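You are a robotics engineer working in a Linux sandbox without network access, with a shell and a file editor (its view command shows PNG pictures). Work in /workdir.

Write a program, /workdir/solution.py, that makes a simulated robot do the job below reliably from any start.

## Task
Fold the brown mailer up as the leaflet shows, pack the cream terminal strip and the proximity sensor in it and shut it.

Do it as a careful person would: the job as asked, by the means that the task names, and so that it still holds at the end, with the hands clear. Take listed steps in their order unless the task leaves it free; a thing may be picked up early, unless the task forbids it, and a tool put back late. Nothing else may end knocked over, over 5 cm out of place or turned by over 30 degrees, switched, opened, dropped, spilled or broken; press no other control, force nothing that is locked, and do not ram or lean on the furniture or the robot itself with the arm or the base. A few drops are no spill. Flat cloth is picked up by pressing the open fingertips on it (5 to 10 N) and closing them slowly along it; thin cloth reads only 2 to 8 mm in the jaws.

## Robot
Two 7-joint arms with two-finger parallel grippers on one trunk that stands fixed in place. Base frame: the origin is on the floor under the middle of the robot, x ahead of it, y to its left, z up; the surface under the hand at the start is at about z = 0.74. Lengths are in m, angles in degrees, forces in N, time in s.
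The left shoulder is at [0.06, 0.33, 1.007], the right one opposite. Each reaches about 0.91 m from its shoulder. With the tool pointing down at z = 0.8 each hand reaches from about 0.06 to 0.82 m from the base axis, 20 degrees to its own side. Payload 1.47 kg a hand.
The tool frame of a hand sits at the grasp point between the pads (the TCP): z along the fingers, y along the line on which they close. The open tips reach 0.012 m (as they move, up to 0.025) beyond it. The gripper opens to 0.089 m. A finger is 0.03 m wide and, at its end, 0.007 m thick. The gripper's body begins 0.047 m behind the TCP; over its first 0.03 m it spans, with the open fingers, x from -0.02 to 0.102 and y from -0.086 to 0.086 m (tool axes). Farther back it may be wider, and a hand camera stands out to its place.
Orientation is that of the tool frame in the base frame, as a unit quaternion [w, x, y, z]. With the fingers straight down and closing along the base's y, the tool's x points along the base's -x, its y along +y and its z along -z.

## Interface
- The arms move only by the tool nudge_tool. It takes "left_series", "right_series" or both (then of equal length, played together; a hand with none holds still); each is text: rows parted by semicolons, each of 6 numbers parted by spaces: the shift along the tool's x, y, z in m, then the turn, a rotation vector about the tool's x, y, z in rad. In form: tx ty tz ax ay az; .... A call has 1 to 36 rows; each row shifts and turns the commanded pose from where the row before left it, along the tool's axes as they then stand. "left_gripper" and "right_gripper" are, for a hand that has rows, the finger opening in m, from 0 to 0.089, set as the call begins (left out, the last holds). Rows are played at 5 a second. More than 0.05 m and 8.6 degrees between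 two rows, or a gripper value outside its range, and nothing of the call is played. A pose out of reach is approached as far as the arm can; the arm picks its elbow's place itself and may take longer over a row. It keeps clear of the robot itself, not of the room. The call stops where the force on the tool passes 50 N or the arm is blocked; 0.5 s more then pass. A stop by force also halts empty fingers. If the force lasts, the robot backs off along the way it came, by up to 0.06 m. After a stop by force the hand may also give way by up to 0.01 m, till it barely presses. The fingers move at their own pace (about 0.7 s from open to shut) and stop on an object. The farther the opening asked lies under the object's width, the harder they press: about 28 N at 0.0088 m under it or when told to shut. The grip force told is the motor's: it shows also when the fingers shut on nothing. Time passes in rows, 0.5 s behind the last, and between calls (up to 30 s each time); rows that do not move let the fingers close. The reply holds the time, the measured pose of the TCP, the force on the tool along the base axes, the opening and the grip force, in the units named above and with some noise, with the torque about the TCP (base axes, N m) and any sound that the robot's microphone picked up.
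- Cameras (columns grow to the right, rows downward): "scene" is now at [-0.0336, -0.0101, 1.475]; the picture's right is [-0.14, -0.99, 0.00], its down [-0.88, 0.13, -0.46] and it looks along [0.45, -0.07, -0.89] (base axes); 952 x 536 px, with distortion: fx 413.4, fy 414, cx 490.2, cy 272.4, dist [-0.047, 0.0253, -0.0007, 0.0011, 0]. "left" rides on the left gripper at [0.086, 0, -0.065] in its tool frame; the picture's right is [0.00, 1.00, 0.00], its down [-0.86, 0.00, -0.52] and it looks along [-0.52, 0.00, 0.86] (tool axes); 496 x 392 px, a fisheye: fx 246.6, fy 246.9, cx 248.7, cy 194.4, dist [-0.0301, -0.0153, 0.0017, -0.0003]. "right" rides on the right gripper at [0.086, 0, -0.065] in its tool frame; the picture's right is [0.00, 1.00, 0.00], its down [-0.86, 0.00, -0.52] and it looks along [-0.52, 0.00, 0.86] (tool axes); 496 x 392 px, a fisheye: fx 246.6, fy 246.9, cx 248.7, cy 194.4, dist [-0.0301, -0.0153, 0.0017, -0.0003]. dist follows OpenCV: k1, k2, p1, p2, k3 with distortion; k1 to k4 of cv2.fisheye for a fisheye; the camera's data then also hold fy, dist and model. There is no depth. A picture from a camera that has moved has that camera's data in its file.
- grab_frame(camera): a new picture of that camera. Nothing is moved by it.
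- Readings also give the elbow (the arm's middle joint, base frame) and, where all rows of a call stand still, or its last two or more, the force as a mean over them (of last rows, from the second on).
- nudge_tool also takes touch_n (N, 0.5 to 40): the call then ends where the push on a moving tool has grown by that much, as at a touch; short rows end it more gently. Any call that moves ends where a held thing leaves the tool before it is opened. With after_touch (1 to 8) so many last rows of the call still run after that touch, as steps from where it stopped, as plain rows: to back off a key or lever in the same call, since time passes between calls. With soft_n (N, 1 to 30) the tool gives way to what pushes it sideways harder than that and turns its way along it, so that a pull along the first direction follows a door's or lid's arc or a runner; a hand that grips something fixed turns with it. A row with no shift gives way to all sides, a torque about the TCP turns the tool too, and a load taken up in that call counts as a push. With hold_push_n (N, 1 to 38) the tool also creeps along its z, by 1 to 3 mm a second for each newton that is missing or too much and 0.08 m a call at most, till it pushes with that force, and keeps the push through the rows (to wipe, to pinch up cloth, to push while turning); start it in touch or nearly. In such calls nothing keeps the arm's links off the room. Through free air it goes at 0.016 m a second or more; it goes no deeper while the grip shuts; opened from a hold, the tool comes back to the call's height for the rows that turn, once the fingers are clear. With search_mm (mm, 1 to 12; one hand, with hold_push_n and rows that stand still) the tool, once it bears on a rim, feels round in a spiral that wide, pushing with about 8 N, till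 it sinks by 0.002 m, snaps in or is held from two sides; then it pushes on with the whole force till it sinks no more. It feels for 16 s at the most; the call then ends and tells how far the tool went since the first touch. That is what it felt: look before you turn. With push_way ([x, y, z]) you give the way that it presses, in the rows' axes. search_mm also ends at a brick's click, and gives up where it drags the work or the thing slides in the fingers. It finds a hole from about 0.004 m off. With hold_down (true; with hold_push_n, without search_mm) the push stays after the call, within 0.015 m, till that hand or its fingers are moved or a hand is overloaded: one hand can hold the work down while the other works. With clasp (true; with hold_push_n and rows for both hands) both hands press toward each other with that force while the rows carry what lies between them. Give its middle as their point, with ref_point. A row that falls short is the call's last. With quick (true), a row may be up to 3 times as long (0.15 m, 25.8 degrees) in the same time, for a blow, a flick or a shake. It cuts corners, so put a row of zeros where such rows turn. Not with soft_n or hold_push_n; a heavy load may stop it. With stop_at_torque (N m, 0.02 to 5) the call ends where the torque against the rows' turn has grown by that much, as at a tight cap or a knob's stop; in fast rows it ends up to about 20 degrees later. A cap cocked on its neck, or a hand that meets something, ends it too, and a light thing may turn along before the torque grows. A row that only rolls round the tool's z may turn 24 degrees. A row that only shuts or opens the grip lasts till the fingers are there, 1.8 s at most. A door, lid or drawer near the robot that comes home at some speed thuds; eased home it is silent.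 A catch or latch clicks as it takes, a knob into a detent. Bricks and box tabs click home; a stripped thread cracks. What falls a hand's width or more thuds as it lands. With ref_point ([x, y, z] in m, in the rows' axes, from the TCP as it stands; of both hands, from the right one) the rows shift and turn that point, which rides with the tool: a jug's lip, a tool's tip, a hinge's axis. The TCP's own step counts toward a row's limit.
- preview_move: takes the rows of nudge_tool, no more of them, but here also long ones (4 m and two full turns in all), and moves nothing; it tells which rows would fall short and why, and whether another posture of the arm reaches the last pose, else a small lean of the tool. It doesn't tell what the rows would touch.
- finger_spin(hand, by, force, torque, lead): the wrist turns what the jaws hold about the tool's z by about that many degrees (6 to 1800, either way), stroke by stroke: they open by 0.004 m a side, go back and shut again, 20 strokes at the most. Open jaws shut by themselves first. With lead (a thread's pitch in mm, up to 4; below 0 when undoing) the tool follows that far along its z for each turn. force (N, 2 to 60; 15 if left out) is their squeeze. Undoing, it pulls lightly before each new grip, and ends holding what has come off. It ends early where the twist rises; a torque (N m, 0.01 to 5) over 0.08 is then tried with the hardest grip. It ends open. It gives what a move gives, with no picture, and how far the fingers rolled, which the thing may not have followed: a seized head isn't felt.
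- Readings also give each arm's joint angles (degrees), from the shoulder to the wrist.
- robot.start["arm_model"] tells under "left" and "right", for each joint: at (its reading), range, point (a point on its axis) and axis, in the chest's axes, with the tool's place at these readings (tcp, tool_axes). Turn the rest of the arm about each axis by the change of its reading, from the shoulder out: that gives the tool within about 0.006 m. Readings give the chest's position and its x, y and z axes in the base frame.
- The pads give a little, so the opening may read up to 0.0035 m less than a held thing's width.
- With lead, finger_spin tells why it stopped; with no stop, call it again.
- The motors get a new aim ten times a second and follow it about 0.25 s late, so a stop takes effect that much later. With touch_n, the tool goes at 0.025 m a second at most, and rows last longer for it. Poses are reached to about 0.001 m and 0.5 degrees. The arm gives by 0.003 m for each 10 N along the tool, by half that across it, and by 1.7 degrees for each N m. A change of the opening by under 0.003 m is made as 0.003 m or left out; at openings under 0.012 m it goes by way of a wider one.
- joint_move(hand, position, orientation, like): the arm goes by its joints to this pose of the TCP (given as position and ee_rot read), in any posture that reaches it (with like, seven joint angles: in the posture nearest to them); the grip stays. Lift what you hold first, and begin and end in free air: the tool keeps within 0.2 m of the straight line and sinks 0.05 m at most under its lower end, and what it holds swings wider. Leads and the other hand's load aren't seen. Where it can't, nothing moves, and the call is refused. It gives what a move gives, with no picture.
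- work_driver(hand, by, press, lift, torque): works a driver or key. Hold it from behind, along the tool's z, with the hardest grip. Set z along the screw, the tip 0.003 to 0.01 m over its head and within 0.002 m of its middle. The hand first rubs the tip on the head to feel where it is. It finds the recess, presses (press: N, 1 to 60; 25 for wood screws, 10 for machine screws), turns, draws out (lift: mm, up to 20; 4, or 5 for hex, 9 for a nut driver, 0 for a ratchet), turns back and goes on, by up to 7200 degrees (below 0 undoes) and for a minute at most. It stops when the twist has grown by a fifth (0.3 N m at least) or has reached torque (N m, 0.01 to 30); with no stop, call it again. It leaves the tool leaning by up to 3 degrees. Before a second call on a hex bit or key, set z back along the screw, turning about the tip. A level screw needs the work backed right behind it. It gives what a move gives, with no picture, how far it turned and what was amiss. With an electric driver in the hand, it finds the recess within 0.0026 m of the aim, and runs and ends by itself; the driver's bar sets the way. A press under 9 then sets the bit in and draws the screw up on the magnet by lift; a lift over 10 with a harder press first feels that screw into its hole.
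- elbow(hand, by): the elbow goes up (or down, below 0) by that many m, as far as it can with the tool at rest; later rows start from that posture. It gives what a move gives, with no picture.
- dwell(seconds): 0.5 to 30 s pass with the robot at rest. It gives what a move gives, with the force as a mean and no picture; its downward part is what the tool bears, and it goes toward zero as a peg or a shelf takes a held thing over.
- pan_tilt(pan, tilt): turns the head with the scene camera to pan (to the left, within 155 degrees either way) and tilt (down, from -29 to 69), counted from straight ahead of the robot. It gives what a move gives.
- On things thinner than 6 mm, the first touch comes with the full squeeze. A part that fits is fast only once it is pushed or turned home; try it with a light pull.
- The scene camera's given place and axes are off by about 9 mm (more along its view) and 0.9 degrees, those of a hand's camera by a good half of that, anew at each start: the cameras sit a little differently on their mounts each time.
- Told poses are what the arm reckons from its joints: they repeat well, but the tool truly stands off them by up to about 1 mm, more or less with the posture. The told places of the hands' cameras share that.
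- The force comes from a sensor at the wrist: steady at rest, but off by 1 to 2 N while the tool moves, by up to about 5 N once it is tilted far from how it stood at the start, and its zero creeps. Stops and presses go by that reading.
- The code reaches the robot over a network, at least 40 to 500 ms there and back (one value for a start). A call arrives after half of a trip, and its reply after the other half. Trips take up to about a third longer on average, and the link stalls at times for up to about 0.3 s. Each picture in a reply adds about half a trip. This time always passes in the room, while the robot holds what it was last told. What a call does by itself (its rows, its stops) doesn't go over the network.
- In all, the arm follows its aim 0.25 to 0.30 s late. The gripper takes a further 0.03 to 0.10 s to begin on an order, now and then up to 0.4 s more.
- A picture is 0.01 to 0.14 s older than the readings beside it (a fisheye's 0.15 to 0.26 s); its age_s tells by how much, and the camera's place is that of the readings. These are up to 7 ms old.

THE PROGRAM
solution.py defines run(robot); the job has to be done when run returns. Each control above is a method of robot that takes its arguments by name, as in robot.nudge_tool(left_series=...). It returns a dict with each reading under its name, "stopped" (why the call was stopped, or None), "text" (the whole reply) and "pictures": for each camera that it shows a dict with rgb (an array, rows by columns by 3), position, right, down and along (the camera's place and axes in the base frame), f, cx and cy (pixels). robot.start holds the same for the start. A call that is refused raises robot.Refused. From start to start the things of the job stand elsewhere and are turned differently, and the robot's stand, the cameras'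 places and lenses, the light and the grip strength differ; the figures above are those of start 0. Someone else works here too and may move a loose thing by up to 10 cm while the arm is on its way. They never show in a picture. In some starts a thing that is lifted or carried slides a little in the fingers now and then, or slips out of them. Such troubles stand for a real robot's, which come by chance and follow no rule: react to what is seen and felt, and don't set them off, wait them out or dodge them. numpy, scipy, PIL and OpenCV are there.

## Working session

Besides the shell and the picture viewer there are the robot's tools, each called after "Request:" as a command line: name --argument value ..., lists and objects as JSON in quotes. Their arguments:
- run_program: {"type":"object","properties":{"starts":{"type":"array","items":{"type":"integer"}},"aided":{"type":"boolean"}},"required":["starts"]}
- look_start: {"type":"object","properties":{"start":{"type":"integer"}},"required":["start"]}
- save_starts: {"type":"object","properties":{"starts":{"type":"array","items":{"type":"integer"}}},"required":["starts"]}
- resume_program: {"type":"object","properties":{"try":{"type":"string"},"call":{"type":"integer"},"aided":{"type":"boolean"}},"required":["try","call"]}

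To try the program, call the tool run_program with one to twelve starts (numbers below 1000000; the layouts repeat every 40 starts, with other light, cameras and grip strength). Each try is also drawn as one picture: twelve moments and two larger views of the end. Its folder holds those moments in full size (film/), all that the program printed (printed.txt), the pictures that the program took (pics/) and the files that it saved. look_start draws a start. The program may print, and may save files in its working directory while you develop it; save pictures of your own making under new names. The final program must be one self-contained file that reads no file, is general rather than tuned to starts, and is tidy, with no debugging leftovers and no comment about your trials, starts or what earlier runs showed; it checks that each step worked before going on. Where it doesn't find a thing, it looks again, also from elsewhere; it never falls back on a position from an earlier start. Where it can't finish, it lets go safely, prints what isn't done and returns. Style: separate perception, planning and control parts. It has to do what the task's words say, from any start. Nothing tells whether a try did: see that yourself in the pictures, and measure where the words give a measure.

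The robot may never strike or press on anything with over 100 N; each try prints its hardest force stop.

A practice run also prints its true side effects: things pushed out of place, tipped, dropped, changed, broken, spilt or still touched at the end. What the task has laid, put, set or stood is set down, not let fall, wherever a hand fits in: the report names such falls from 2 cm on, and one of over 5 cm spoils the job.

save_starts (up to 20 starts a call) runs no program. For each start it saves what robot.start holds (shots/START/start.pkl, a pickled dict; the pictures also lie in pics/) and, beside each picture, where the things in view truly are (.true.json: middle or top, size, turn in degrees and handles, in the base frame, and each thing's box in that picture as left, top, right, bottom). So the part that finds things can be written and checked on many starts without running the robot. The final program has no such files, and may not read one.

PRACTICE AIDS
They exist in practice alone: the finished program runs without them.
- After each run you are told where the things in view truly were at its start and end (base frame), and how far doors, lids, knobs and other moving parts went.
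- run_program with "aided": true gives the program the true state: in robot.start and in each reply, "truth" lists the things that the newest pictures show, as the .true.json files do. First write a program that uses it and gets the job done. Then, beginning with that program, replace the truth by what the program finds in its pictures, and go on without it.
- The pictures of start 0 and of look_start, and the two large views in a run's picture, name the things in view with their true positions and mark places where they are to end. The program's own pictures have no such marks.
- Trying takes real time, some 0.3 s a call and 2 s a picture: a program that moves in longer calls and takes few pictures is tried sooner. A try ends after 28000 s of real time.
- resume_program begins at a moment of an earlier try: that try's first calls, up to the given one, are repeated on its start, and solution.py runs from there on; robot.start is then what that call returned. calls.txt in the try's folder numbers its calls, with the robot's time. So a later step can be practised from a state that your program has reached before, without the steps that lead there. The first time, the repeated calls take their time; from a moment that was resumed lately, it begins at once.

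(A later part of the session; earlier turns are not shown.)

```bash
cd /workdir; sed -n 1,48p src/d_ways.py; sed -n 222,292p src/d_ways.py; cat src/e_postures.py
```

```text
# ======================================================================================
# Planning: the ways of the tool, in the mailer's frame
#
# A way is a dict of legs, each a list of poses, in the order in which they are travelled.
# ======================================================================================

NEAR, OUTWARD, FAR, INWARD = 0, -90, 180, 90
NEAR_JAW = np.array([-1, 0, 0])
FINGER_END = np.array([(x, y, z) for x in (-15, 15) for y, z in ((0, 0), (4, 0), (7, -4))], float)
BACK_CREASE = np.array([HALF_DEPTH, 0, CARD / 2])
UPRIGHT = {"front": 90, "back": 90}
OVERBEND = 144
FULL_OPENING = 88.0


def aim(side, camera, lean=0.0, pitch=0.0):
    """Fingers down with the camera on the named side; the wrist leans outward and pitches toward the lid."""
    return rx(-side * lean) @ ry(pitch) @ rz(side * camera) @ np.diag([-1.0, 1.0, -1.0])


def finger_length(opening):
    """How far the fingertips, which swing on links, reach beyond the TCP."""
    return 24.5 + np.sqrt(55 ** 2 - (opening / 2 - 9) ** 2) - np.sqrt(55 ** 2 - 9 ** 2)


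def tips_at(point, rotation, opening=0.0, jaw=(0, 0, 0)):
    """The pose with the middle between the fingertips at a point, or else the tip that lies toward jaw."""
    offset = (0, np.sign(rotation[:, 1] @ jaw) * opening / 2, finger_length(opening))
    return pose_of(np.asarray(point) - rotation @ offset, rotation)


def pushing(panel, spot, folds, rotation, opening=0.0):
    """The pose in which the shut fingers, or the near one of the open, touch a spot on a panel's outside."""
    pose = panel_poses(folds)[panel]
    signs = [np.sign(rotation[:, 1] @ NEAR_JAW)] if opening else [-1, 1]
    corners = np.vstack([FINGER_END * (1, sign, 1) for sign in signs])
    sunk = (corners @ rotation.T @ pose[:3, 2]).max()
    return tips_at(apply(pose, (*spot, -sunk)), rotation, opening, NEAR_JAW)


def pinching(panel, spot, folds, rotation):
    """The pose that pinches a spot; the rotation is the tool's for the panel standing upright."""
    pose = panel_poses(folds)[panel]
    return tips_at(apply(pose, (*spot, CARD / 2)), pose[:3, :3] @ ry(90 * np.sign(spot[0])) @ rotation)


    return [way(NEAR, -5, -10), way(FAR, -20, -20)]


def ways_to_scan(side):
    """Two places from which a hand's camera sees the table beside the mailer."""
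    return [{f"view {y}": [tips_at((0, side * y, 270), aim(side, OUTWARD), FULL_OPENING)] for y in (330, 200)}]


def fouls(pose, opening, points):
    """How many of some points lie within the hand's outline."""
    x, y, z = apply(np.linalg.inv(pose), points).T
    fingers = (abs(x) < 18) & (abs(y) < opening / 2 + np.interp(z, (-55, -30, -15), (55, 25, 14))) & (-70 < z) & (z < 26)
    body = (np.hypot(x / 0.8, y) < 52) & (z < -45)
    camera = (-60 < x) & (x < 112) & (abs(y) < 23) & (-126 < z) & (z < -60)
    return (fingers | body | camera).sum()


def lies_clear(part, foot):
    """Whether a part on the mailer's floor leaves room for the tuck and the wings to come down."""
    x, y, _ = part.corners(foot).T
    return -HALF_DEPTH + 6 < x.min() and x.max() < HALF_DEPTH + 3 and abs(y).max() < WING_Y - 6


def place_for(part, packed):
    """Where across the floor to lay a part, with room for a finger between it and the other one."""
    taken = [y for other, foot in packed.items() if other != part for y in other.corners(foot)[:, 1]]

    def room(y):
        return min(max(min(taken) - y, y - max(taken)), part.width / 2 + 16) if taken else 0

    return max(range(-50, 51), key=lambda y: room(y) - abs(y - 23 * part.side) / 100)


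def grasp_of(part):
    """The tool's pose over the spot by which a part is held; the part lies along x, with the camera toward -x."""
    return tips_at((0, 0, 5.5), aim(LEFT, NEAR, pitch=-12), part.width)


def ways_to_pack(side, part, foot, opening, place, folds):
    """Takes a part that lies at the pose foot, by either end, and lays it at a place across the floor.

    With no place given, it is only laid beside the mailer, the other way round, to be taken anew.
    """
    def way(end):
        take = foot @ pose_of((part.grip_at, 0, 0), rz(90 - 90 * end)) @ grasp_of(part)
        aside = pose_of((-15, side * 195, 0), rz(180 * (place is None))) @ grasp_of(part)
        out = side * max(250, side * take[1, 3])
        legs = {"hover": [shifted(take, (0, 0, height)) for height in (230, 115)],
                "take": [shifted(take, (0, 0, 30)), take], "lift": [shifted(take, (0, 0, 87))],
                "bring": [shifted(take, (0, out - take[1, 3], 87)), shifted(aside, (0, side * 55, 87))],
                "put aside": [shifted(aside, (0, 0, height)) for height in (87, -5)]}
        if place is None:
            return legs
        lay = shifted(grasp_of(part), (2, place, CARD))
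        return {**legs, "carry": [shifted(lay, (0, 0, 84))], "lower": [shifted(lay, (0, 0, -5))],
                "leave": [shifted(lay, (-2, 0, 40)), shifted(lay, (-12, 0, 110))]}

    def fouling(way):
        return sum(fouls(pose, opening, points) for pose in densify(way["hover"][0], way["take"][-1:], 25, 10))

    points = np.vstack(Mailer(0, 0, 0, folds).rims((CARD / 2,))) - (0, 0, TABLE_Z)
    points = points[points[:, 2] > 3 * CARD]
    ways = sorted((way(1), way(-1)), key=fouling)
    return [way for way in ways if not fouling(way)] or ways[:1]


def ways_to_look_inside(side):
    return [{"view": [tips_at((-10, -side * 55, 255), aim(side, OUTWARD), FULL_OPENING)]}]


WING_OPENING = 56


# ======================================================================================
# Planning: where to work, and the postures of the arms
# ======================================================================================

def choose_work_place(table, mailer):
    """A place for the mailer in easy reach, with room for its flaps, for the hands and for the drag there."""
    def area_within(points, frame, boxes):
        return np.any([within(points, frame, *box) for box in boxes], axis=0).sum() * WORKSPACE.cell ** 2

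    def cost(place):
        drag = [blend(mailer.frame, place.frame, share) for share in (0.25, 0.5, 0.75)]
        swept = sum(area_within(table.low, frame, [(64, 232), (100, 146)]) for frame in drag)
        crowded = (area_within(table.low, place.frame, [(75, 245), (135, 190)])
                   + area_within(table.tall, place.frame, [(215, 170), (110, 330)]))
        cramped = area_within(table.tall, place.frame, [(245, 200), (110, 470)])
        awkward = ((place.x - 475) / 35) ** 2 + (place.y / 90) ** 2 + ((place.yaw - place.y / 25) / 5) ** 2
        return awkward + swept / 200 + crowded / 100 + cramped / 3000

    first = max(410, table.edge + HALF_DEPTH + 22)
    places = product(first + np.arange(0, 110, 12), range(-180, 181, 15), (-6, 0, 6))
    return min((Mailer(*place) for place in places), key=cost)


ARM_RADII = np.array([60, 60, 62, 55, 50, 50, 55, 48, 45, 50, 42, 28])
HEAD_POST = (-70.0, 0.0, 40.0)


def fold_margin(joints):
    """How much farther the elbow can fold before the wrist meets the upper arm, whose housing bulges to one side."""
    upper, fore = cos_sin(np.maximum(joints[:, [2, 4]], 0))[1].T ** 2
    return 180 - upper * (12 + 11 * fore) - joints[:, 3]


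class Arm:
    """An arm's kinematics, for many postures at once."""

    def __init__(self, start, side):
        model = start["arm_model"][NAME[side]]
        chest = pose_of(1000 * np.array(start["chest position"]), np.array(start["chest axes"]).T)
        axes = np.array(model["axis"]) @ chest[:3, :3].T
        self.zero, self.limits = np.array(model["at"]), np.array(model["range"])
        self.points = apply(chest, 1000 * np.array(model["point"]))
        self.axes = axes / np.linalg.norm(axes, axis=1, keepdims=True)
        tool_axes = Rotation.from_matrix(np.array(model["tool_axes"]).T).as_matrix()
        self.tool = chest @ pose_of(1000 * np.array(model["tcp"]), tool_axes)

    def chain(self, joints):
        """The tool's position and rotation, and the point and axis of each joint."""
        rotation, shift, points, axes = np.tile(np.eye(3), (len(joints), 1, 1)), 0, [], []
        for point, axis, change in zip(self.points, self.axes, np.radians(joints - self.zero).T):
            points.append(rotation @ point + shift)
            axes.append(rotation @ axis)
            rotation = rotation @ Rotation.from_rotvec(np.outer(change, axis)).as_matrix()
            shift = points[-1] - rotation @ point
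        return rotation @ self.tool[:3, 3] + shift, rotation @ self.tool[:3, :3], np.stack(points, 1), np.stack(axes, 1)

    def solve(self, joints, pose, rounds):
        """Moves postures to a pose by the least turn of the joints, as the robot does; also gives their miss."""
        for left in range(rounds, -1, -1):
            position, rotation, points, axes = self.chain(joints)
            miss = np.c_[pose[..., :3, 3] - position, 300 * rotvec(pose[..., :3, :3] @ rotation.transpose(0, 2, 1))]
            if not left:
                return joints, np.linalg.norm(miss, axis=1)
            effect = np.concatenate([np.cross(axes, position[:, None] - points), 300 * axes], axis=2)
            damped = effect.transpose(0, 2, 1) @ effect + 20 * np.eye(6)
            change = np.degrees(effect @ np.linalg.solve(damped, miss[..., None]))[..., 0]
            change /= np.maximum(1, abs(change).max(axis=1, keepdims=True) / 20)
            joints = np.clip(joints + change, *self.limits.T)

    def postures(self, pose):
        """A spread of the postures that reach a pose without the upper arm twisted round."""
        seeds = [(shoulder, 20, twist, 100, forearm, 70, roll) for shoulder in range(-90, 91, 30)
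                 for twist in (-70, -25, 25, 70) for forearm in (-60, 60) for roll in (-110, 0, 110)]
        joints, miss = self.solve(np.array(seeds, float), pose, 25)
        joints = joints[(miss < 1) & (abs(joints[:, 2]) < 85)]
        return joints[np.unique(np.round(joints / 25), axis=0, return_index=True)[1]]

    def balls(self, joints):
        """The middles of the balls, of ARM_RADII, that stand for the arm from the upper arm to the camera."""
        position, rotation, points, axes = self.chain(joints)
        shoulder, upper, elbow, wrist = points[:, 0], points[:, 2], points[:, 3], points[:, 4]
        fore = wrist + axes[:, 4] * ((elbow - wrist) * axes[:, 4]).sum(axis=1, keepdims=True)
        hand = [position + rotation @ spot for spot in ((0, 0, -247), (0, 0, -175), (0, 0, -100), (0, 0, -35), (88, 0, -82))]
        return np.stack([(shoulder + upper) / 2, upper, elbow, 0.8 * fore + 0.2 * wrist, 0.55 * fore + 0.45 * wrist,
                         0.3 * fore + 0.7 * wrist, wrist, *hand], axis=1)


@dataclass(frozen=True)
class Option:
    """A way, with the arm's posture at home as it sets out and its posture at work, before it leaves."""
    cost: float
    way: dict
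    at_home: np.ndarray
    at_work: np.ndarray


def least_cost(options):
    return min((option.cost for option in options), default=np.inf)


class Planner:
    """Chooses among ways, and the posture in which to begin one, by following them through in thought."""

    def __init__(self, start):
        self.arms = {side: Arm(start, side) for side in NAME}
        self.room, self.middle = (-650.0, 650.0), 0.0
        posts = [((*arm.points[0, :2], 68.0), TABLE_Z + 290) for arm in self.arms.values()] + [(HEAD_POST, TABLE_Z + 760)]
        self.body = np.array([(x, y, z, radius) for (x, y, radius), top in posts for z in np.arange(TABLE_Z, top, 55)])

    def home(self, side, rotation):
        """The hand's pose out at its own side, where the arm can change its posture freely."""
        y = np.clip(side * max(300, side * self.middle + 390), self.room[0] + 240, self.room[1] - 240)
        return pose_of((*((410, y) + 120 * rotation[:2, 2]), TABLE_Z + 320), rotation)

    def balls(self, side, joints):
        """The balls (x, y, z, radius) that stand for an arm in one posture."""
        return np.c_[self.arms[side].balls(joints[None])[0], ARM_RADII]

    def wants(self, side, joints, other):
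        """How much too near postures come to the body, the other arm, the table and its ends, and the joints' limits."""
        arm = self.arms[side]
        balls = arm.balls(joints)

        def clearance(things, first):
            distance = np.linalg.norm(balls[:, first:, None] - things[:, :3], axis=3)
            return (distance - ARM_RADII[first:, None] - things[:, 3]).min(axis=(1, 2))

        low, high = self.room
        inside = (np.minimum(balls[..., 1] - low, high - balls[..., 1]) - ARM_RADII).min(axis=1)
        height = (balls[:, :7, 2] - ARM_RADII[:7]).min(axis=1) - TABLE_Z
        margin = np.minimum(joints - arm.limits[:, 0], arm.limits[:, 1] - joints).min(axis=1)
        return np.c_[(50 - clearance(self.body, 2)) / 25, (45 - clearance(self.balls(-side, other), 0)) / 12,
                     (40 - inside) / 20, (150 - height) / 50, (20 - margin) / 8,
                     (45 - joints[:, 3]) / 15, (25 - joints[:, 5]) / 15, (8 - fold_margin(joints)) / 3]

    def strain(self, side, joints, other):
        return (np.maximum(self.wants(side, joints, other), 0) ** 2).sum(axis=1)

    def stages(self, side, start, joints, count):
        """Even stages from start to each of several postures, with the tool on a straight line: poses, postures, misses."""
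        arm, shares = self.arms[side], np.linspace(0, 1, count + 1)[:, None, None]
        between = (start + shares * (joints - start)).reshape(-1, 7)
        position, rotation = arm.chain(between)[:2]
        first, *_, last = position.reshape(count + 1, -1, 3)
        poses = np.tile(np.eye(4), (len(between), 1, 1))
        poses[:, :3, :3], poses[:, :3, 3] = rotation, (first + shares * (last - first)).reshape(-1, 3)
        return poses, *arm.solve(between, poses, 4)

    def swing(self, side, start, joints, other):
        """The cost of going by the joints from start to each of several postures."""
        _, stages, miss = self.stages(side, start, joints, 8)
        strain = (self.strain(side, stages, other) + miss / 4).reshape(-1, len(joints))
        return strain.max(axis=0) - strain[0] + np.linalg.norm(joints - start, axis=1) / 1000

    def follow(self, side, joints, start, poses, other):
        """Takes several postures from the pose start through others: their worst strain, their travel, their ends."""
        worst, travel = np.zeros((2, len(joints)))
        for pose in densify(start, poses, 28, 7):
            moved, miss = self.arms[side].solve(joints, pose, 3)
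            travel += np.linalg.norm(moved - joints, axis=1)
            joints = moved
            worst = np.maximum(worst, self.strain(side, joints, other) + 2 * miss)
        return worst, travel, joints

    def options(self, side, ways, frame, start, others):
        """The options for going one of the ways from the posture start, best first; earlier ways are liked better.

        others tells how the other arm stands, from which leg on; None names the way out from home.
        The arm never takes up a posture exactly, so each counts as the worst of itself and two neighbours.
        """
        arm, found = self.arms[side], []
        for number, way in enumerate(ways):
            legs = {name: [frame @ pose for pose in leg] for name, leg in way.items()}
            poses = sum(legs.values(), [])
            pose, other = self.home(side, poses[0][:3, :3]), others[None]
            at_home = arm.postures(pose)
            if not len(at_home):
                continue
            at_work = joints = arm.solve(np.vstack([at_home + (off, 0, 0, 0, 0, 0, 0) for off in (0, -8, 8)]), pose, 3)[0]
            costs, worst = np.tile(self.swing(side, start, at_home, other), 3) + number / 2, 0
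            for name, leg in {**legs, "home": [self.home(side, poses[-1][:3, :3])]}.items():
                other, at_work = others.get(name, other), joints if name == "leave" else at_work
                strain, travel, joints = self.follow(side, joints, pose, leg, other)
                costs, worst, pose = costs + travel / 600, np.maximum(worst, strain), leg[-1]
            costs = (costs + worst).reshape(3, -1).max(axis=0)
            found += [Option(cost, way, *postures) for cost, *postures in zip(costs, at_home, at_work)]
        return sorted(found, key=lambda option: option.cost)

    def making_room(self, side, options, ways, frame, other):
        """The best of a holding hand's options, ranked together with what the other hand has to do beside it."""
        def cost(holding, parked):
            return least_cost(self.options(-side, ways, frame, other, {None: holding, UNHELD: parked}))

        ranked, unhindered = [], options and cost(options[0].at_home, options[0].at_home)
        for option in options[:10]:
            if option.cost + unhindered + 1.5 < least_cost(ranked):
                ranked.append(replace(option, cost=option.cost + cost(option.at_work, option.at_home)))
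        return sorted(ranked, key=lambda option: option.cost)
```

```bash
cd /workdir; cat dev/hook.py; cat dev/c; ls runs/055_start57 runs/055_start57/film | head -50; wc runs/055_start57/log.txt
```

```text
# ---- dev only
import pickle, sys, time, base64, traceback
np.set_printoptions(suppress=True, precision=1, linewidth=200)
SHORT = {'front wall':'F','back wall':'B','left front ear':'lfe','right front ear':'rfe','left back ear':'lbe','right back ear':'rbe','left outer wall':'lo','right outer wall':'ro','left wall top':'lt','right wall top':'rt','left inner wall':'li','right inner wall':'ri','lid':'lid','left lid wing':'lw','right lid wing':'rw','tuck flap':'tuck'}
class D: job = None; lines = []; truth = {}; states = {}; shown = {}; n = 0; base = 0; pics = []; joints = []
def log(*a): D.lines.append(' '.join(str(v) for v in a))
def take(rep):
    for t in rep.get('truth') or []: D.truth[t['name']] = t
def tstate(full=False):
    m = D.truth.get('brown mailer')
    if not m: return ''
    s = 'T(%.0f %.0f z%.0f y%.1f t%.0f)' % (1000 * m['centre'][0], 1000 * m['centre'][1], 1000 * m['centre'][2] - 741, (m['yaw'] + 180) % 180 - 90, m['tilt'])
    for k, v in SHORT.items():
        t = D.truth.get('brown mailer ' + k)
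        if t and (abs(t['now'] - D.shown.get(v, 0)) > 1.5 or (full and abs(t['now']) > 1.5)):
            s += ' %s=%.0f' % (v, t['now']); D.shown[v] = t['now']
    for k in ('cream terminal strip', 'proximity sensor'):
        t = D.truth.get(k)
        if t and (np.abs(np.array(t['centre']) - D.shown.get(k, 0)).max() > .0025):
            s += ' %s(%.0f %.0f z%.0f y%.0f t%.0f)' % (k.split()[-1], *(1000 * np.array(t['centre']) - (0, 0, 740)), t['yaw'], t['tilt']); D.shown[k] = np.array(t['centre'])
    return s
def where():
    names = []
    f = sys._getframe(2)
    while f and len(names) < 9:
        me = f.f_locals.get('self')
        if isinstance(me, Trip) and f.f_code.co_name in ('go', 'touch'): names.append('+'.join(f.f_locals.get('legs') or [f.f_locals.get('leg')]))
        elif isinstance(me, Job): names.append(f.f_code.co_name); break
        f = f.f_back
    return '/'.join(reversed(names))
_call = Rig.call
def call(self, control, **a):
    try: r = _call(self, control, **a)
    except Failed as f: log('REFUSED', f); raise
    finally: D.n += 1
    take(self.readings)
    side = LEFT if ('left_series' in a or a.get('hand') == 'left') else RIGHT if ('right_series' in a or a.get('hand') == 'right') else getattr(D, 'side', LEFT)
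    D.side = side
    p = self.pose(side); tip = apply(p, (0, 0, finger_length(min(self.opening(side), 89))))
    fr = D.job.mailer.frame if D.job and D.job.mailer else np.eye(4)
    heard = [l for l in self.readings['text'].splitlines() if l.startswith('heard')]
    log('%3d %5.0fs %-26s %s %-4s p%s o%.1f f%s' % (D.base + D.n, self.readings['time_s'], where(), NAME[side][0], control[:4], apply(np.linalg.inv(fr), tip), self.opening(side), fr[:3, :3].T @ self.force(side)), tstate(), ('STOP ' + str(r)[:60]) if r else '', *heard)
    D.joints.append((D.base + D.n, side, self.joints(side).round().tolist()))
    if 'out of reach' in self.readings['text']: log('       REACH', self.joints(LEFT), self.joints(RIGHT), [l for l in self.readings['text'].splitlines() if 'reach' in l])
    return r
Rig.call = call
def picture(self, camera):
    rep = self.robot.grab_frame(camera=camera); D.n += 1; take(rep)
    D.pics.append((D.base + D.n, camera, {k: (cv2.imencode('.jpg', np.asarray(v), [1, 97, cv2.IMWRITE_JPEG_SAMPLING_FACTOR, cv2.IMWRITE_JPEG_SAMPLING_FACTOR_444])[1] if k == 'rgb' else v) for k, v in rep['pictures'][camera].items()}, dict(D.truth), D.job.mailer, where(), {s: (self.pose(s), self.opening(s)) for s in NAME}))
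    return rep['pictures'][camera]
Rig.picture = picture
_find = Job.find_mailer
def find(self, *a, **k):
    t = time.process_time(); r = _find(self, *a, **k); m = self.mailer; T = D.truth.get('brown mailer')
    err = ' err(%.1f %.1f %.1f)' % (m.x - 1000 * T['centre'][0], m.y - 1000 * T['centre'][1], m.yaw - ((T['yaw'] + 180) % 180 - 90)) if T else ''
    log('%3d    FIND %.1f %.1f %.1f moved %.1f%s ag %.2f cpu %.1f' % (D.base + D.n, m.x, m.y, m.yaw, r, err, D.ag, time.process_time() - t), ' '.join('%s=%.0f' % (c, m.folds[c]) for c in self.loose), tstate())
    return r
Job.find_mailer = find
_ag = Sight.agreement
def ag(self, *a):
    D.ag = _ag(self, *a); return D.ag
Sight.agreement = ag
_opt = Job.options
def options(self, side, ways, *a, **k):
    t = time.process_time(); o = _opt(self, side, ways, *a, **k)
    if o: log('       PLAN', NAME[side], 'way', [w is o[0].way for w in ways].index(True), 'cost %.1f' % o[0].cost, o[0].at_home.round(), 'cpu %.1f' % (time.process_time() - t))
    return o
Job.options = options
_mp = match_part
def match_part(image, plan, part, least, shade=np.asarray, ground=0.0):
    scores = []; mm = cv2.minMaxLoc
    def spy(a): r = mm(a); scores.append(r[1]); return r
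    cv2.minMaxLoc = spy
    try: f = _mp(image, plan, part, -9, shade, ground)
    finally: cv2.minMaxLoc = mm
    r = (max(scores[-11:]), f[0, 3], f[1, 3], np.degrees(np.arctan2(f[1, 0], f[0, 0]))); T = [t for k, t in D.truth.items() if k.endswith(part.name)]
    err = ' err(%.1f %.1f %.1f)' % (r[1] - 1000 * T[0]['centre'][0], r[2] - 1000 * T[0]['centre'][1], (r[3] - T[0]['yaw'] + 90) % 180 - 90) if T else ''
    log('       PART', part.name, shade.__name__, 'score %.2f at %.0f %.0f %.0f' % r, err, 'local', apply(np.linalg.inv(D.job.mailer.frame), (r[1], r[2], 740))[:2])
    return f if r[0] > least else None
_oh = Sight.overhang
def oh(self, view, grip):
    r = _oh(self, view, grip); T = [apply(np.linalg.inv(grip), 1000 * np.array(t['centre'])) for k, t in D.truth.items() if k.endswith(('strip', 'sensor'))]
    log('       OVERHANG', r, min(T, key=np.linalg.norm) if T else ''); return r
Sight.overhang = oh
def wrap(name):
    f = getattr(Job, name)
    def g(self, *a, **k):
        if name in SKIP: return
        log('==', name, a); r = f(self, *a, **k)
        m = self.mailer
        D.states[name] = (D.base + D.n, self.sight.mounts, self.sight.casts, (m.x, m.y, m.yaw, m.folds), vars(self.table), self.planner.middle, self.planner.room)
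        log('== done', name, 'call', D.base + D.n, tstate(True))
        if name == UNTIL: raise Failed('dev stop')
        return r
    setattr(Job, name, g)
STEPS = [n for n in ('survey', 'raise_front_wall', 'raise_back_wall', 'fold_sides', 'pack', 'fold_flaps', 'shut') if hasattr(Job, n)]
SKIP = STEPS[:STEPS.index(AFTER) + 1] if AFTER else []
for n in STEPS: wrap(n)
_init = Job.__init__
def init(self, robot):
    if AFTER:
        model, st = pickle.loads(base64.b64decode(STATE))
        robot.start.update({k: v for k, v in model.items() if k not in robot.start or k == 'arm_model'})
    _init(self, robot); D.job = self; take(robot.start)
    D.model = {k: robot.start[k] for k in ('arm_model', 'chest position', 'chest axes')}
    if AFTER:
        D.base, self.sight.mounts, self.sight.casts, m, t, self.planner.middle, self.planner.room = st
        self.mailer, self.table = Mailer(*m), Table(**t); self.loose = ('back',) if 'wall' in AFTER else () if AFTER == 'survey' else ('lid',)
Job.__init__ = init
_run = run
def run(robot):
    try: _run(robot)
    except Exception: log(traceback.format_exc()); print(traceback.format_exc()[-600:])
    finally:
        open('log.txt', 'w').write('\n'.join(D.lines) + '\n')
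        pickle.dump((D.model, D.states), open('states.pkl', 'wb'))
        pickle.dump([(n, c, p, t, m and (m.x, m.y, m.yaw, m.folds), w, h) for n, c, p, t, m, w, h in D.pics], open('pics.pkl', 'wb'))
        pickle.dump(D.joints, open('joints.pkl', 'wb'))
#!/bin/bash
cut -c1-${1:-200} | sed 's/ nudg / /; s/STOP stopped in row/STOP r/; s/ (left hand)//; s/ (right hand)//; s/: the force on the tool chan.*//; s/: the fo.*//; s/  */ /g'
runs/055_start57:
calls.txt
film
film.png
joints.pkl
log.txt
pics
pics.pkl
printed.txt
solution.py
states.pkl

runs/055_start57/film:
00_0s.png
01_41s.png
02_136s.png
03_216s.png
04_369s.png
05_533s.png
06_610s.png
07_648s.png
08_737s.png
09_780s.png
10_868s.png
11_881s.png
  412  7605 45656 runs/055_start57/log.txt
```

```bash
cd /workdir; cat src/f_control.py; cat src/a_geometry.py | sed -n 1,108p
```

```text
# ======================================================================================
# Control
# ======================================================================================

ROWS_A_CALL = 36


class Rig:
    """Turns poses into the robot's calls and keeps its latest readings."""

    def __init__(self, robot):
        self.robot, self.readings, self.clicks = robot, robot.start, 0
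        self.aims = {side: self.pose(side) for side in NAME}

    def read(self, side, name):
        return np.array(self.readings[f"{NAME[side]}_{name}"])

    def pose(self, side):
        w, x, y, z = self.read(side, "ee_rot")
        return pose_of(1000 * self.read(side, "position"), Rotation.from_quat([x, y, z, w]).as_matrix())

    def opening(self, side):
        return 1000 * float(self.read(side, "opening"))

    def force(self, side):
        return self.read(side, "wrist_force")

    def joints(self, side):
        return self.read(side, "joint angles")

    def call(self, control, **arguments):
        """Runs one of the robot's controls and gives why it stopped, or None."""
        try:
            self.readings = getattr(self.robot, control)(**arguments)
        except self.robot.Refused as refusal:
            raise Failed(f"the robot refused {control}: {refusal}") from refusal
        self.clicks += sum(line.count("click") for line in self.readings["text"].splitlines() if line.startswith("heard"))
        return self.readings["stopped"]

    def picture(self, camera):
        return self.robot.grab_frame(camera=camera)["pictures"][camera]

    def wait(self, seconds):
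        self.call("dwell", seconds=seconds)

    def settle(self, side):
        """Reckons further rows from where the tool is measured to be."""
        self.aims[side] = self.pose(side)

    def play(self, side, poses, grip=None, **options):
        """Plays one row for each pose and gives why the hand stopped, or None."""
        if grip is not None:
            options[f"{NAME[side]}_gripper"] = grip / 1000
        for first in range(0, len(poses), ROWS_A_CALL):
            part = poses[first:first + ROWS_A_CALL]
            steps = [np.linalg.solve(before, after) for before, after in zip([self.aims[side]] + part, part)]
            rows = [" ".join(f"{value:.6f}" for value in (*step[:3, 3] / 1000, *rotvec(step[:3, :3]))) for step in steps]
            stopped = self.call("nudge_tool", **{f"{NAME[side]}_series": "; ".join(rows)}, **options)
            self.aims[side] = part[-1]
            if "out of reach" in self.readings["text"]:
                stopped = stopped or (gap(self.pose(side), part[-1])[0] > 10 and "the pose is out of reach")
                self.settle(side)
            if stopped:
                self.settle(side)
                return stopped
        return None

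    def move(self, side, poses, grip=None, step=20.0, turn_step=6.0):
        """Goes through poses. A flap that leaves the open jaws is no reason to stop."""
        way = densify(self.aims[side], poses, step, turn_step)
        for _ in range(3):
            stopped = self.play(side, way, grip)
            if not stopped:
                return
            if "left the tool" not in stopped:
                break
            nearest = int(np.argmin([sum(gap(self.aims[side], pose)) for pose in way]))
            way = densify(self.aims[side], way[nearest:], step + 1, turn_step + 1)
        raise Failed(f"the {NAME[side]} hand was held up: {stopped}")

    def grip(self, side, opening):
        self.play(side, [self.aims[side]] * 2, opening)

    def touch(self, side, poses, force, step=2.5):
        """Goes gently through poses till the push has grown by force; tells whether it did."""
        return bool(self.play(side, densify(self.aims[side], poses, step, 3), touch_n=force))

    def push(self, side, poses, force, way, **options):
        """Plays rows while the tool keeps up a push along a way given in the base frame."""
        along = self.aims[side][:3, :3].T @ way / np.linalg.norm(way)
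        return self.play(side, poses, hold_push_n=float(force), push_way=along.tolist(), **options)

    def press_down(self, side, force):
        """Keeps pressing down where the tool is, while the other hand works."""
        self.push(side, [self.aims[side]] * 5, force, (0, 0, -1), hold_down=True)
        self.settle(side)

    def swing(self, side, pose, joints):
        """Goes to a pose by the joints, into the posture nearest to the one given."""
        x, y, z, w = Rotation.from_matrix(pose[:3, :3]).as_quat().tolist()
        stopped = self.call("joint_move", hand=NAME[side], position=(pose[:3, 3] / 1000).tolist(),
                            orientation=[w, x, y, z], like=joints.tolist())
        self.settle(side)
        if stopped:
            raise Failed(f"the {NAME[side]} arm was held up: {stopped}")


class Trip:
    """A hand on a way, which is laid out in a frame."""

    def __init__(self, rig, side, way, frame):
        self.rig, self.side, self.way, self.frame = rig, side, way, frame

    def poses(self, *legs):
        return [self.frame @ pose for leg in legs for pose in self.way[leg]]

    def go(self, *legs, **options):
        self.rig.move(self.side, self.poses(*legs), **options)

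    def grip(self, opening):
        """Sets the jaws and gives the opening that they come to."""
        self.rig.grip(self.side, opening)
        return self.rig.opening(self.side)

    def touch(self, leg, force):
        """Feels along a leg; gives how far above its end the touch came, or None."""
        poses = self.poses(leg)
        if self.rig.touch(self.side, poses, force):
            return self.rig.pose(self.side)[2, 3] - poses[-1][2, 3]
        return None
"""Folds a die-cut mailer, packs two parts in it and shuts it, with two arms.

Lengths are in mm and angles in degrees; a pose is a 4 x 4 matrix. The mailer's frame lies on the
table under the middle of its floor, x toward the lid, y to the left. A side is +1 (left) or -1 (right).
"""
from contextlib import suppress
from dataclasses import dataclass, field, replace
from itertools import product

import cv2
import numpy as np
from scipy.optimize import least_squares
from scipy.spatial.transform import Rotation

LEFT, RIGHT = 1, -1
NAME = {LEFT: "left", RIGHT: "right"}
TABLE_Z = 740.0


class Failed(Exception):
    """A step did not work and cannot be put right."""


# ======================================================================================
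# Geometry
# ======================================================================================

def cos_sin(angle):
    return np.cos(np.radians(angle)), np.sin(np.radians(angle))


def turn(axis, angle):
    x, y, z = axis
    cross = np.array([[0, -z, y], [z, 0, -x], [-y, x, 0]], float)
    c, s = cos_sin(angle)
    return np.eye(3) + s * cross + (1 - c) * cross @ cross


def rx(angle):
    return turn((1, 0, 0), angle)


def ry(angle):
    return turn((0, 1, 0), angle)


def rz(angle):
    return turn((0, 0, 1), angle)


def rotvec(rotation):
    return Rotation.from_matrix(rotation).as_rotvec()


def pose_of(position=(0, 0, 0), rotation=np.eye(3)):
    pose = np.eye(4)
    pose[:3, :3], pose[:3, 3] = rotation, position
    return pose


def about(point, rotation):
    """The motion that turns space about a point."""
    return pose_of(point - rotation @ point, rotation)


def shifted(pose, shift):
    return pose_of(shift) @ pose


def apply(pose, points):
    return np.asarray(points, float) @ pose[:3, :3].T + pose[:3, 3]


def within(points, frame, half_x, half_y):
    """Which points lie, seen from above, in a rectangle round a frame's origin."""
    return (abs((points[..., :2] - frame[:2, 3]) @ frame[:2, :2]) < (half_x, half_y)).all(axis=-1)


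def gap(a, b):
    """Distance and angle between two poses."""
    return np.linalg.norm(b[:3, 3] - a[:3, 3]), np.degrees(np.linalg.norm(rotvec(a[:3, :3].T @ b[:3, :3])))


def blend(a, b, share):
    rotation = Rotation.from_rotvec(share * rotvec(a[:3, :3].T @ b[:3, :3])).as_matrix()
    return pose_of(a[:3, 3] + share * (b[:3, 3] - a[:3, 3]), a[:3, :3] @ rotation)


def densify(start, poses, step, angle_step):
    """The way from start through the poses, in steps no longer than those given."""
    way = []
    for pose in poses:
        distance, angle = gap(start, pose)
        count = max(1, int(np.ceil(max(distance / step, angle / angle_step) - 1e-6)))
        way += [blend(start, pose, (i + 1) / count) for i in range(count)]
        start = pose
    return way


def span(first, last, step):
    """Even steps from just after first up to last."""
    return np.linspace(first, last, max(1, int(np.ceil(abs(last - first) / step))) + 1)[1:]


def resample(polygon, step):
    corners = np.asarray(polygon, float)
    return np.vstack([a + np.outer(span(0, 1, step / np.linalg.norm(b - a)), b - a)
                      for a, b in zip(corners, np.roll(corners, -1, axis=0))])
```

```bash
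cd /workdir; awk '/== pack/{f=1} f' runs/055_start57/log.txt | dev/c 190 | head -110
```

```text
== pack ()
234 FIND 434.3 -87.3 0.2 moved 0.0 err(1.3 -0.3 0.2) ag 0.94 cpu 0.3 lid=1 T(433 -87 z0 y0.0 t0)
 PART terminal strip asarray score 0.93 at 368 198 -44 err(0.5 -0.5 0.5) local [-65.9 285. ]
 PLAN left way 1 cost 2.1 [ 25. -21. -14. 121. -12. 90. -31.] cpu 0.6
 PLAN left way 1 cost 1.0 [ 25. -21. -14. 121. -12. 90. -31.] cpu 0.4
 PLAN right way 1 cost 16.6 [-68. -18. 37. 114. 13. 92. 10.] cpu 0.9
 PLAN right way 1 cost 13.0 [ 28. -21. -44. 115. -8. 91. 33.] cpu 0.7
 PLAN left way 1 cost 2.1 [ 25. -21. -14. 121. -12. 90. -31.] cpu 0.6
236 619s swing l join p[-44.1 408.3 295.6] o36.0 f[ 0.3 -0.4 0. ] T(433 -87 z0 y0.0 t0) 
237 620s set_out l p[-43.7 407.9 298.6] o58.0 f[ 0.3 -0.4 0.2] T(433 -87 z0 y0.0 t0) 
238 623s reach_for/hover l p[-66.8 285.3 123.9] o58.0 f[-0. -0.6 -0.5] T(433 -87 z0 y0.0 t0) 
239 624s look l dwel p[-66.9 285.3 124.2] o58.0 f[-0.1 -0.6 0. ] T(433 -87 z0 y0.0 t0) 
 PART terminal strip asarray score 0.92 at 364 200 -44 err(-2.5 2.5 0.5) local [-68.9 288. ]
241 625s lay_in l p[-69.4 288.1 124.2] o58.0 f[ 0.2 -0.4 -0.3] T(433 -87 z0 y0.0 t0) 
242 630s lay_in l p[-71.2 289. 8.9] o58.0 f[ 0.2 -0.3 -0.2] T(433 -87 z0 y0.0 t0) 
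243 632s lay_in l p[-71.6 289.4 5.8] o30.1 f[ 0.1 -0.4 -0.2] T(433 -87 z0 y0.0 t0) 
244 639s carry l p[-17.5 250.7 93. ] o30.1 f[-0.1 -0.4 -0.5] T(433 -87 z0 y0.0 t0) strip(410 163 z96 y0 t0) 
245 FIND 434.4 -87.3 0.1 moved 0.1 err(1.4 -0.3 0.1) ag 0.94 cpu 0.3 lid=1 T(433 -87 z0 y0.0 t0)
246 640s look l dwel p[-17.7 250.8 93. ] o30.1 f[-0.1 -0.5 -0.6] T(433 -87 z0 y0.0 t0) 
 OVERHANG 50.0 [-6.1 -0.4 8.5]
248 642s carry l p[-10.6 176.5 93.4] o0.0 f[-0. -0.3 0.1] T(433 -87 z0 y0.0 t0) strip(411 126 z8 y8 t0) STOP r 6: the held thing left 
249 643s release l p[-10.1 176.5 92.9] o10.1 f[-0.1 -0.2 -0.1] T(433 -87 z0 y0.0 t0) 
250 646s withdraw l p[-10.7 176.3 245.3] o10.1 f[-0.2 -0.5 0. ] T(433 -87 z0 y0.0 t0) 
251 648s go_home l p[ 6.3 387.7 295.1] o10.1 f[-0.3 -0.6 0.3] T(433 -87 z0 y0.0 t0) 
252 FIND 434.3 -87.2 0.1 moved 0.1 err(1.3 -0.2 0.1) ag 0.94 cpu 0.3 lid=1 T(433 -87 z0 y0.0 t0)
 PLAN left way 0 cost 0.6 [ 36. -28. -25. 125. -11. 81. 106.] cpu 0.2
253 655s swing l join p[-23.3 386.6 294.8] o10.1 f[-0.3 -0.1 -0.2] T(433 -87 z0 y0.0 t0) 
254 657s set_out l p[-23.3 387.8 307.1] o88.0 f[-0.3 -0.2 0. ] T(433 -87 z0 y0.0 t0) 
255 661s look_inside/view l p[-10.9 -54.1 255.5] o88.0 f[-0.4 -0.4 -0.3] T(433 -87 z0 y0.0 t0) 
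256 662s look l dwel p[-10. -53.3 255.5] o88.0 f[-0.2 -0.8 -0.4] T(433 -87 z0 y0.0 t0) 
 PART terminal strip detail score 0.35 at 421 3 3 err(10.3 -123.2 -5.0) local [-12.8 90. ]
258 667s go_home l p[-24.2 385.6 306. ] o88.0 f[-0. -0.2 -0.2] T(433 -87 z0 y0.0 t0) 
259 FIND 434.3 -87.2 0.2 moved 0.1 err(1.3 -0.2 0.2) ag 0.94 cpu 0.3 lid=1 T(433 -87 z0 y0.0 t0)
 PART terminal strip asarray score 0.95 at 412 125 -172 err(1.5 -1.0 0.5) local [-21.2 212.3]
 PLAN left way 1 cost 2.2 [ 49. -37. -33. 131. -26. 71. -145.] cpu 0.6
 PLAN left way 0 cost 0.4 [ 28. -21. -19. 120. -3. 92. 19.] cpu 0.5
 PLAN right way 0 cost 1.4 [ 62. -41. -59. 113. -34. 103. 1.] cpu 0.8
 PLAN right way 0 cost 0.7 [ 14. -17. -30. 115. -13. 91. -22.] cpu 0.7
 PLAN right way 0 cost 1.4 [ 62. -41. -59. 113. -34. 103. 1.] cpu 0.8
261 673s swing r join p[ -54.8 -397.1 295.8] o0.0 f[ 0.3 -0.6 -0.3] T(433 -87 z0 y0.0 t0) 
262 675s set_out r p[ -54.8 -396.7 298.8] o58.0 f[ 0.1 -0.5 0. ] T(433 -87 z0 y0.0 t0) 
263 680s reach_for/hover r p[-19.8 212.9 123.6] o58.0 f[ 0.2 -0.6 0.3] T(433 -87 z0 y0.0 t0) 
264 682s look r dwel p[-19.9 212.7 123.4] o58.0 f[ 0.2 -0.7 0. ] T(433 -87 z0 y0.0 t0) 
 PART terminal strip asarray score 0.90 at 408 125 -173 err(-2.5 -1.0 -1.0) local [-25.2 212.3]
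266 683s lay_in r p[-23.3 212.6 123.2] o58.0 f[-0. -0.5 0. ] T(433 -87 z0 y0.0 t0) 
267 688s lay_in r p[-25.3 212.4 8.1] o58.0 f[-0. -0.7 0.1] T(433 -87 z0 y0.0 t0) 
268 690s lay_in r p[-25.9 212.6 5. ] o30.1 f[-0. -0.8 0.3] T(433 -87 z0 y0.0 t0) 
269 698s carry r p[ -27.7 -181.7 93.6] o30.1 f[ 0.1 -0.8 -0.2] T(403 -279 z2 y-41.0 t2) lid=-1 tuck=-1 strip(410 -269 z93 y7 t1) 
270 705s carry r p[ -17. -249.1 94.3] o30.1 f[ 0.1 -0.7 -0.4] T(411 -360 z0 y-23.0 t0) strip(415 -336 z94 y180 t1) sensor(368 -484 z12 y-118 t0) 
271 FIND 413.9 -360.8 -22.5 moved 319.7 err(2.9 -0.8 0.5) ag 0.95 cpu 0.6 lid=-0 T(411 -360 z0 y-23.0 t0)
272 707s look r dwel p[-5.6 24.3 94.1] o30.1 f[ 0.5 -0.9 -0.4] T(411 -360 z0 y-23.0 t0) 
 OVERHANG None [-3. 0.2 5.4]
274 709s carry r p[ 0. 23.5 94.1] o30.1 f[ 0.5 -0.9 -0.6] T(411 -360 z0 y-23.0 t0) strip(420 -338 z94 y157 t1) 
275 716s lay_in/lower r p[ 0. 22.4 12. ] o30.1 f[ 0.6 -0.8 0.2] T(411 -360 z0 y-23.0 t0) strip(420 -339 z11 y157 t1) STOP r 35
276 718s release r p[-0.1 22.4 12.7] o38.9 f[ 0.5 -0.9 -0.4] T(411 -360 z0 y-23.0 t0) 
277 720s lay_in/leave r p[-10.4 23.7 119.2] o38.9 f[ 0.3 -0.6 -0.1] T(411 -360 z0 y-23.0 t0) 
278 722s withdraw r p[-10.8 24.3 246.2] o38.9 f[ 0.3 -0.6 -0.2] T(411 -360 z0 y-23.0 t0) 
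279 724s go_home r p[ 71.3 -111.5 296.8] o38.9 f[ 0.3 -0.4 -0.4] T(411 -360 z0 y-23.0 t0) 
280 FIND 413.9 -360.8 -22.6 moved 0.1 err(2.9 -0.8 0.4) ag 0.91 cpu 0.3 lid=-0 T(411 -360 z0 y-23.0 t0)
 PLAN right way 0 cost 0.4 [ 22. -25. -37. 120. -15. 80. 103.] cpu 0.1
281 730s swing r join p[ 41.8 -111.1 296.4] o38.9 f[ 0.3 -0.4 0. ] T(411 -360 z0 y-23.0 t0) 
282 731s set_out r p[ 41.9 -110.7 307.6] o88.0 f[ 0.5 -0.5 -0.1] T(411 -360 z0 y-23.0 t0) 
283 733s look_inside/view r p[-10.1 54.8 254.5] o88.0 f[ 0.3 -0.8 -0.2] T(411 -360 z0 y-23.0 t0) 
284 734s look r dwel p[-10. 54.9 255.2] o88.0 f[ 0.5 -0.7 -0.2] T(411 -360 z0 y-23.0 t0) 
 PART terminal strip detail score 0.75 at 421 -339 -23 err(0.9 0.2 0.0) local [-2. 23.]
286 736s go_home r p[ 41.8 -110.8 307.5] o88.0 f[ 0.4 -0.1 -0.4] T(411 -360 z0 y-23.0 t0) 
287 FIND 413.8 -360.6 -22.6 moved 0.3 err(2.8 -0.6 0.4) ag 0.91 cpu 0.3 lid=-0 T(411 -360 z0 y-23.0 t0)
 PART proximity sensor asarray score 0.59 at 378 -480 54 err(9.5 4.0 -8.0) local [ 12.4 -124.1]
 PART proximity sensor greyness score 0.79 at 678 -195 90 err(309.5 289.0 28.0) local [179.7 254.4]
 PLAN left way 0 cost 331.4 [-28. -29. 29. 126. 1. 79. -92.] cpu 0.8
 PLAN left way 1 cost 190.0 [-14. -26. 12. 126. 17. 80. 84.] cpu 0.6
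 PLAN right way 1 cost 3.0 [ 84. -74. -50. 117. -66. 122. -61.] cpu 0.7
 PLAN right way 1 cost 1.5 [ -6. -21. -12. 124. -17. 74. -103.] cpu 0.6
 PLAN right way 1 cost 3.0 [ 84. -74. -50. 117. -66. 122. -61.] cpu 0.7
289 747s swing r join p[ 53.1 -137. 307.7] o88.0 f[ 0.5 -0.3 -0.1] T(411 -360 z0 y-23.0 t0) 
290 748s set_out r p[ 53.7 -138.7 298.7] o56.0 f[ 0.5 -0.3 0. ] T(411 -360 z0 y-23.0 t0) 
291 752s reach_for/hover r p[183.6 249.4 122.7] o56.0 f[ 0.3 -0.4 -0.1] T(411 -360 z0 y-23.0 t0) 
292 754s look r dwel p[183.8 249.2 123.2] o56.0 f[ 0.5 -0.7 -0.2] T(411 -360 z0 y-23.0 t0) 
 PART proximity sensor asarray score 0.45 at 728 -253 -90 err(359.5 231.0 28.0) local [248.1 220.1]
 PART proximity sensor greyness score 0.55 at 682 -223 90 err(314.5 261.0 28.0) local [195.1 230.4]
294 756s lay_in r p[198.8 225.1 122.8] o56.0 f[ 0.1 -0.7 0. ] T(411 -360 z0 y-23.0 t0) 
295 760s lay_in r p[199.2 223.8 48.3] o56.0 f[ 0.4 -0.7 0. ] T(411 -360 z0 y-23.0 t0) STOP r 17
296 761s release r p[198.9 224.3 51.1] o64.8 f[ 0.5 -0.6 0.1] T(411 -360 z0 y-23.0 t0) 
297 764s withdraw r p[199.3 223.9 250.3] o64.8 f[ 0.4 -0.5 -0.3] T(411 -360 z0 y-23.0 t0) 
298 766s go_home r p[ 53.7 -138.2 300.6] o64.8 f[ 0.6 -0.5 -0.3] T(411 -360 z0 y-23.0 t0) 
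299 FIND 413.9 -360.5 -22.6 moved 0.2 err(2.9 -0.5 0.4) ag 0.91 cpu 0.3 lid=-0 T(411 -360 z0 y-23.0 t0)
 PLAN right way 0 cost 0.3 [ 45. -36. -51. 119. -27. 86. 115.] cpu 0.1
300 771s swing r join p[ 42.5 -111.8 299.6] o64.8 f[ 0.5 -0.7 -0.2] T(411 -360 z0 y-23.0 t0) 
301 772s set_out r p[ 42.6 -111.1 307.3] o88.0 f[ 0.4 -0.8 -0.3] T(411 -360 z0 y-23.0 t0) 
302 775s look_inside/view r p[ -9.6 54.5 255.6] o88.0 f[ 0.6 -0.6 -0.1] T(411 -360 z0 y-23.0 t0) 
303 776s look r dwel p[ -9.6 54.5 255.6] o88.0 f[ 0.6 -0.5 -0.1] T(411 -360 z0 y-23.0 t0) 
 PART terminal strip detail score 0.76 at 421 -340 -22 err(0.9 -0.5 1.5) local [-1.6 22.1]
 PART proximity sensor detail score 0.17 at 382 -263 133 err(13.9 221.5 71.0) local [-67.2 78.2]
305 780s go_home r p[ 41.3 -110.7 307. ] o88.0 f[ 0.7 -0.8 -0.3] T(411 -360 z0 y-23.0 t0) 
306 FIND 413.7 -360.7 -22.6 moved 0.3 err(2.7 -0.7 0.4) ag 0.90 cpu 0.3 lid=-0 T(411 -360 z0 y-23.0 t0)
 PART proximity sensor asarray score 0.58 at 378 -480 54 err(9.5 4.0 -8.0) local [ 12.4 -124.1]
 PART proximity sensor greyness score 0.74 at 700 -212 96 err(332.0 271.5 34.0) local [207.4 246.8]
 PLAN left way 1 cost 500.4 [ 34. -29. -26. 128. -1. 76. 107.] cpu 0.9
 PLAN left way 1 cost 258.8 [ 59. -39. -43. 127. -15. 78. 120.] cpu 0.8
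 PLAN right way 1 cost 3.7 [ 84. -75. -49. 118. -67. 122. -66.] cpu 0.7
 PLAN right way 1 cost 1.5 [ -10. -22. -8. 125. -15. 72. -110.] cpu 0.6
 PLAN right way 1 cost 3.7 [ 84. -75. -49. 118. -67. 122. -66.] cpu 0.7
308 791s swing r join p[ 55.6 -135.1 307.6] o88.0 f[ 0.4 -0.5 0. ] T(411 -360 z0 y-23.0 t0) 
309 792s set_out r p[ 56.5 -137.2 298.6] o56.0 f[ 0.3 -0.3 0.1] T(411 -360 z0 y-23.0 t0) 
310 797s reach_for/hover r p[209.6 241.4 122.7] o56.0 f[ 0.2 -0.6 0. ] T(411 -360 z0 y-23.0 t0) 
311 798s look r dwel p[209.9 241.2 123. ] o56.0 f[ 0.4 -0.8 0. ] T(411 -360 z0 y-23.0 t0) 
 PART proximity sensor asarray score 0.44 at 754 -250 -85 err(386.0 234.5 32.5) local [271.4 233.4]
 PART proximity sensor greyness score 0.67 at 707 -240 100 err(339.0 243.5 38.0) local [224.6 223.7]
313 800s lay_in r p[227.9 218. 123. ] o56.0 f[ 0.4 -0.6 -0.1] T(411 -360 z0 y-23.0 t0) 
314 803s lay_in r p[227.4 218.5 70. ] o56.0 f[ 0.6 -0.6 -0.1] T(411 -360 z0 y-23.0 t0) STOP r 13
```

View /workdir/runs/055_start57/film/07_648s.png

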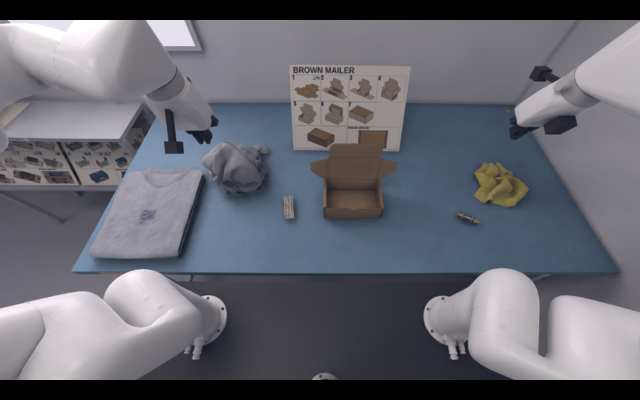

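```bash
cd /workdir; for s in 55 58 59 61 62 63 64 66 67 68 69; do echo -n "$s: "; grep "== done" runs/055_start$s/log.txt | awk '{printf "%s=%d ", $3, $5-p; p=$5}'; echo; done; for s in 55 58 61 67 68; do echo "--- $s"; grep -E "STOP|REACH|REFUS" runs/055_start$s/log.txt | grep -vE "touch|press|/lower" | dev/c 170; grep -E "FIND" runs/055_start$s/log.txt | awk '$7>6' | dev/c 150; done
```

```text
55: survey=34 raise_front_wall=40 raise_back_wall=24 fold_sides=129 pack=75 fold_flaps=48 shut=35 
58: survey=34 raise_front_wall=40 raise_back_wall=24 fold_sides=130 pack=75 fold_flaps=48 shut=37 
59: survey=35 raise_front_wall=40 raise_back_wall=24 fold_sides=130 pack=55 fold_flaps=48 shut=35 
61: survey=36 raise_front_wall=40 raise_back_wall=24 fold_sides=138 pack=78 fold_flaps=48 shut=35 
62: survey=34 raise_front_wall=41 raise_back_wall=24 fold_sides=130 pack=55 fold_flaps=48 shut=35 
63: survey=36 raise_front_wall=40 raise_back_wall=24 fold_sides=131 pack=56 fold_flaps=48 shut=35 
64: survey=34 raise_front_wall=40 raise_back_wall=24 fold_sides=130 pack=55 fold_flaps=48 shut=35 
66: survey=34 raise_front_wall=40 raise_back_wall=25 fold_sides=132 pack=58 fold_flaps=48 shut=35 
67: survey=34 raise_front_wall=40 raise_back_wall=25 fold_sides=131 pack=97 fold_flaps=48 shut=35 
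68: survey=36 raise_front_wall=40 raise_back_wall=24 fold_sides=142 pack=57 fold_flaps=48 shut=35 
69: survey=34 raise_front_wall=40 raise_back_wall=24 fold_sides=132 pack=57 fold_flaps=48 shut=35 
--- 55
--- 58
369 FIND 462.3 2.6 2.4 moved 7.6 err(0.3 0.6 0.4) ag 1.00 cpu 0.3 lid=88 T(462 2 z0 y2.0 t0)
--- 61
173 537s roll_in l p[-4.3 74.6 31.3] o42.6 f[-0.6 -0.1 0.5] T(428 -86 z1 y-8.0 t0) F=85 lt=96 li=37 STOP r 2: the held
175 539s roll_in l p[-5.7 77.9 26.2] o34.6 f[-0.7 -0.5 2.2] T(427 -86 z1 y-8.0 t0) lt=99 li=47 STOP r 2: the held thin
220 646s roll_in r p[-19.6 -75.4 29.4] o41.4 f[-0.3 0.6 1.7] T(430 -86 z1 y-8.0 t0) ri=39 STOP r 2: the held thing 
--- 67
214 640s roll_in r p[ -5.2 -81. 24.1] o27.9 f[-0.4 -0.6 0.7] T(430 -12 z1 y0.0 t0) ri=56 STOP r 1: the held thing l
242 697s carry l p[-75.8 275.9 93.8] o0.0 f[-0.2 0.3 -0.3] T(430 -12 z0 y0.0 t0) strip(346 261 z8 y98 t0) STOP r 12
263 748s carry l p[-68.2 269.9 93.5] o0.0 f[-0. 0.4 0.2] T(430 -12 z0 y0.0 t0) STOP r 13: the held thing left the
392 FIND 425.2 -12.7 0.7 moved 8.5 err(0.2 0.3 -0.3) ag 1.00 cpu 0.4 lid=87 T(425 -13 z0 y1.0 t0)
--- 68
174 491s roll_in r p[ -6.6 -74.6 30.9] o41.5 f[-0.8 1. 1.8] T(414 15 z1 y4.0 t0) rt=98 ri=36 STOP r 2: the held th
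364 FIND 407.3 12.4 7.1 moved 9.9 err(-1.7 -0.6 1.1) ag 1.00 cpu 0.3 lid=87 T(409 13 z0 y6.0 t0)
```

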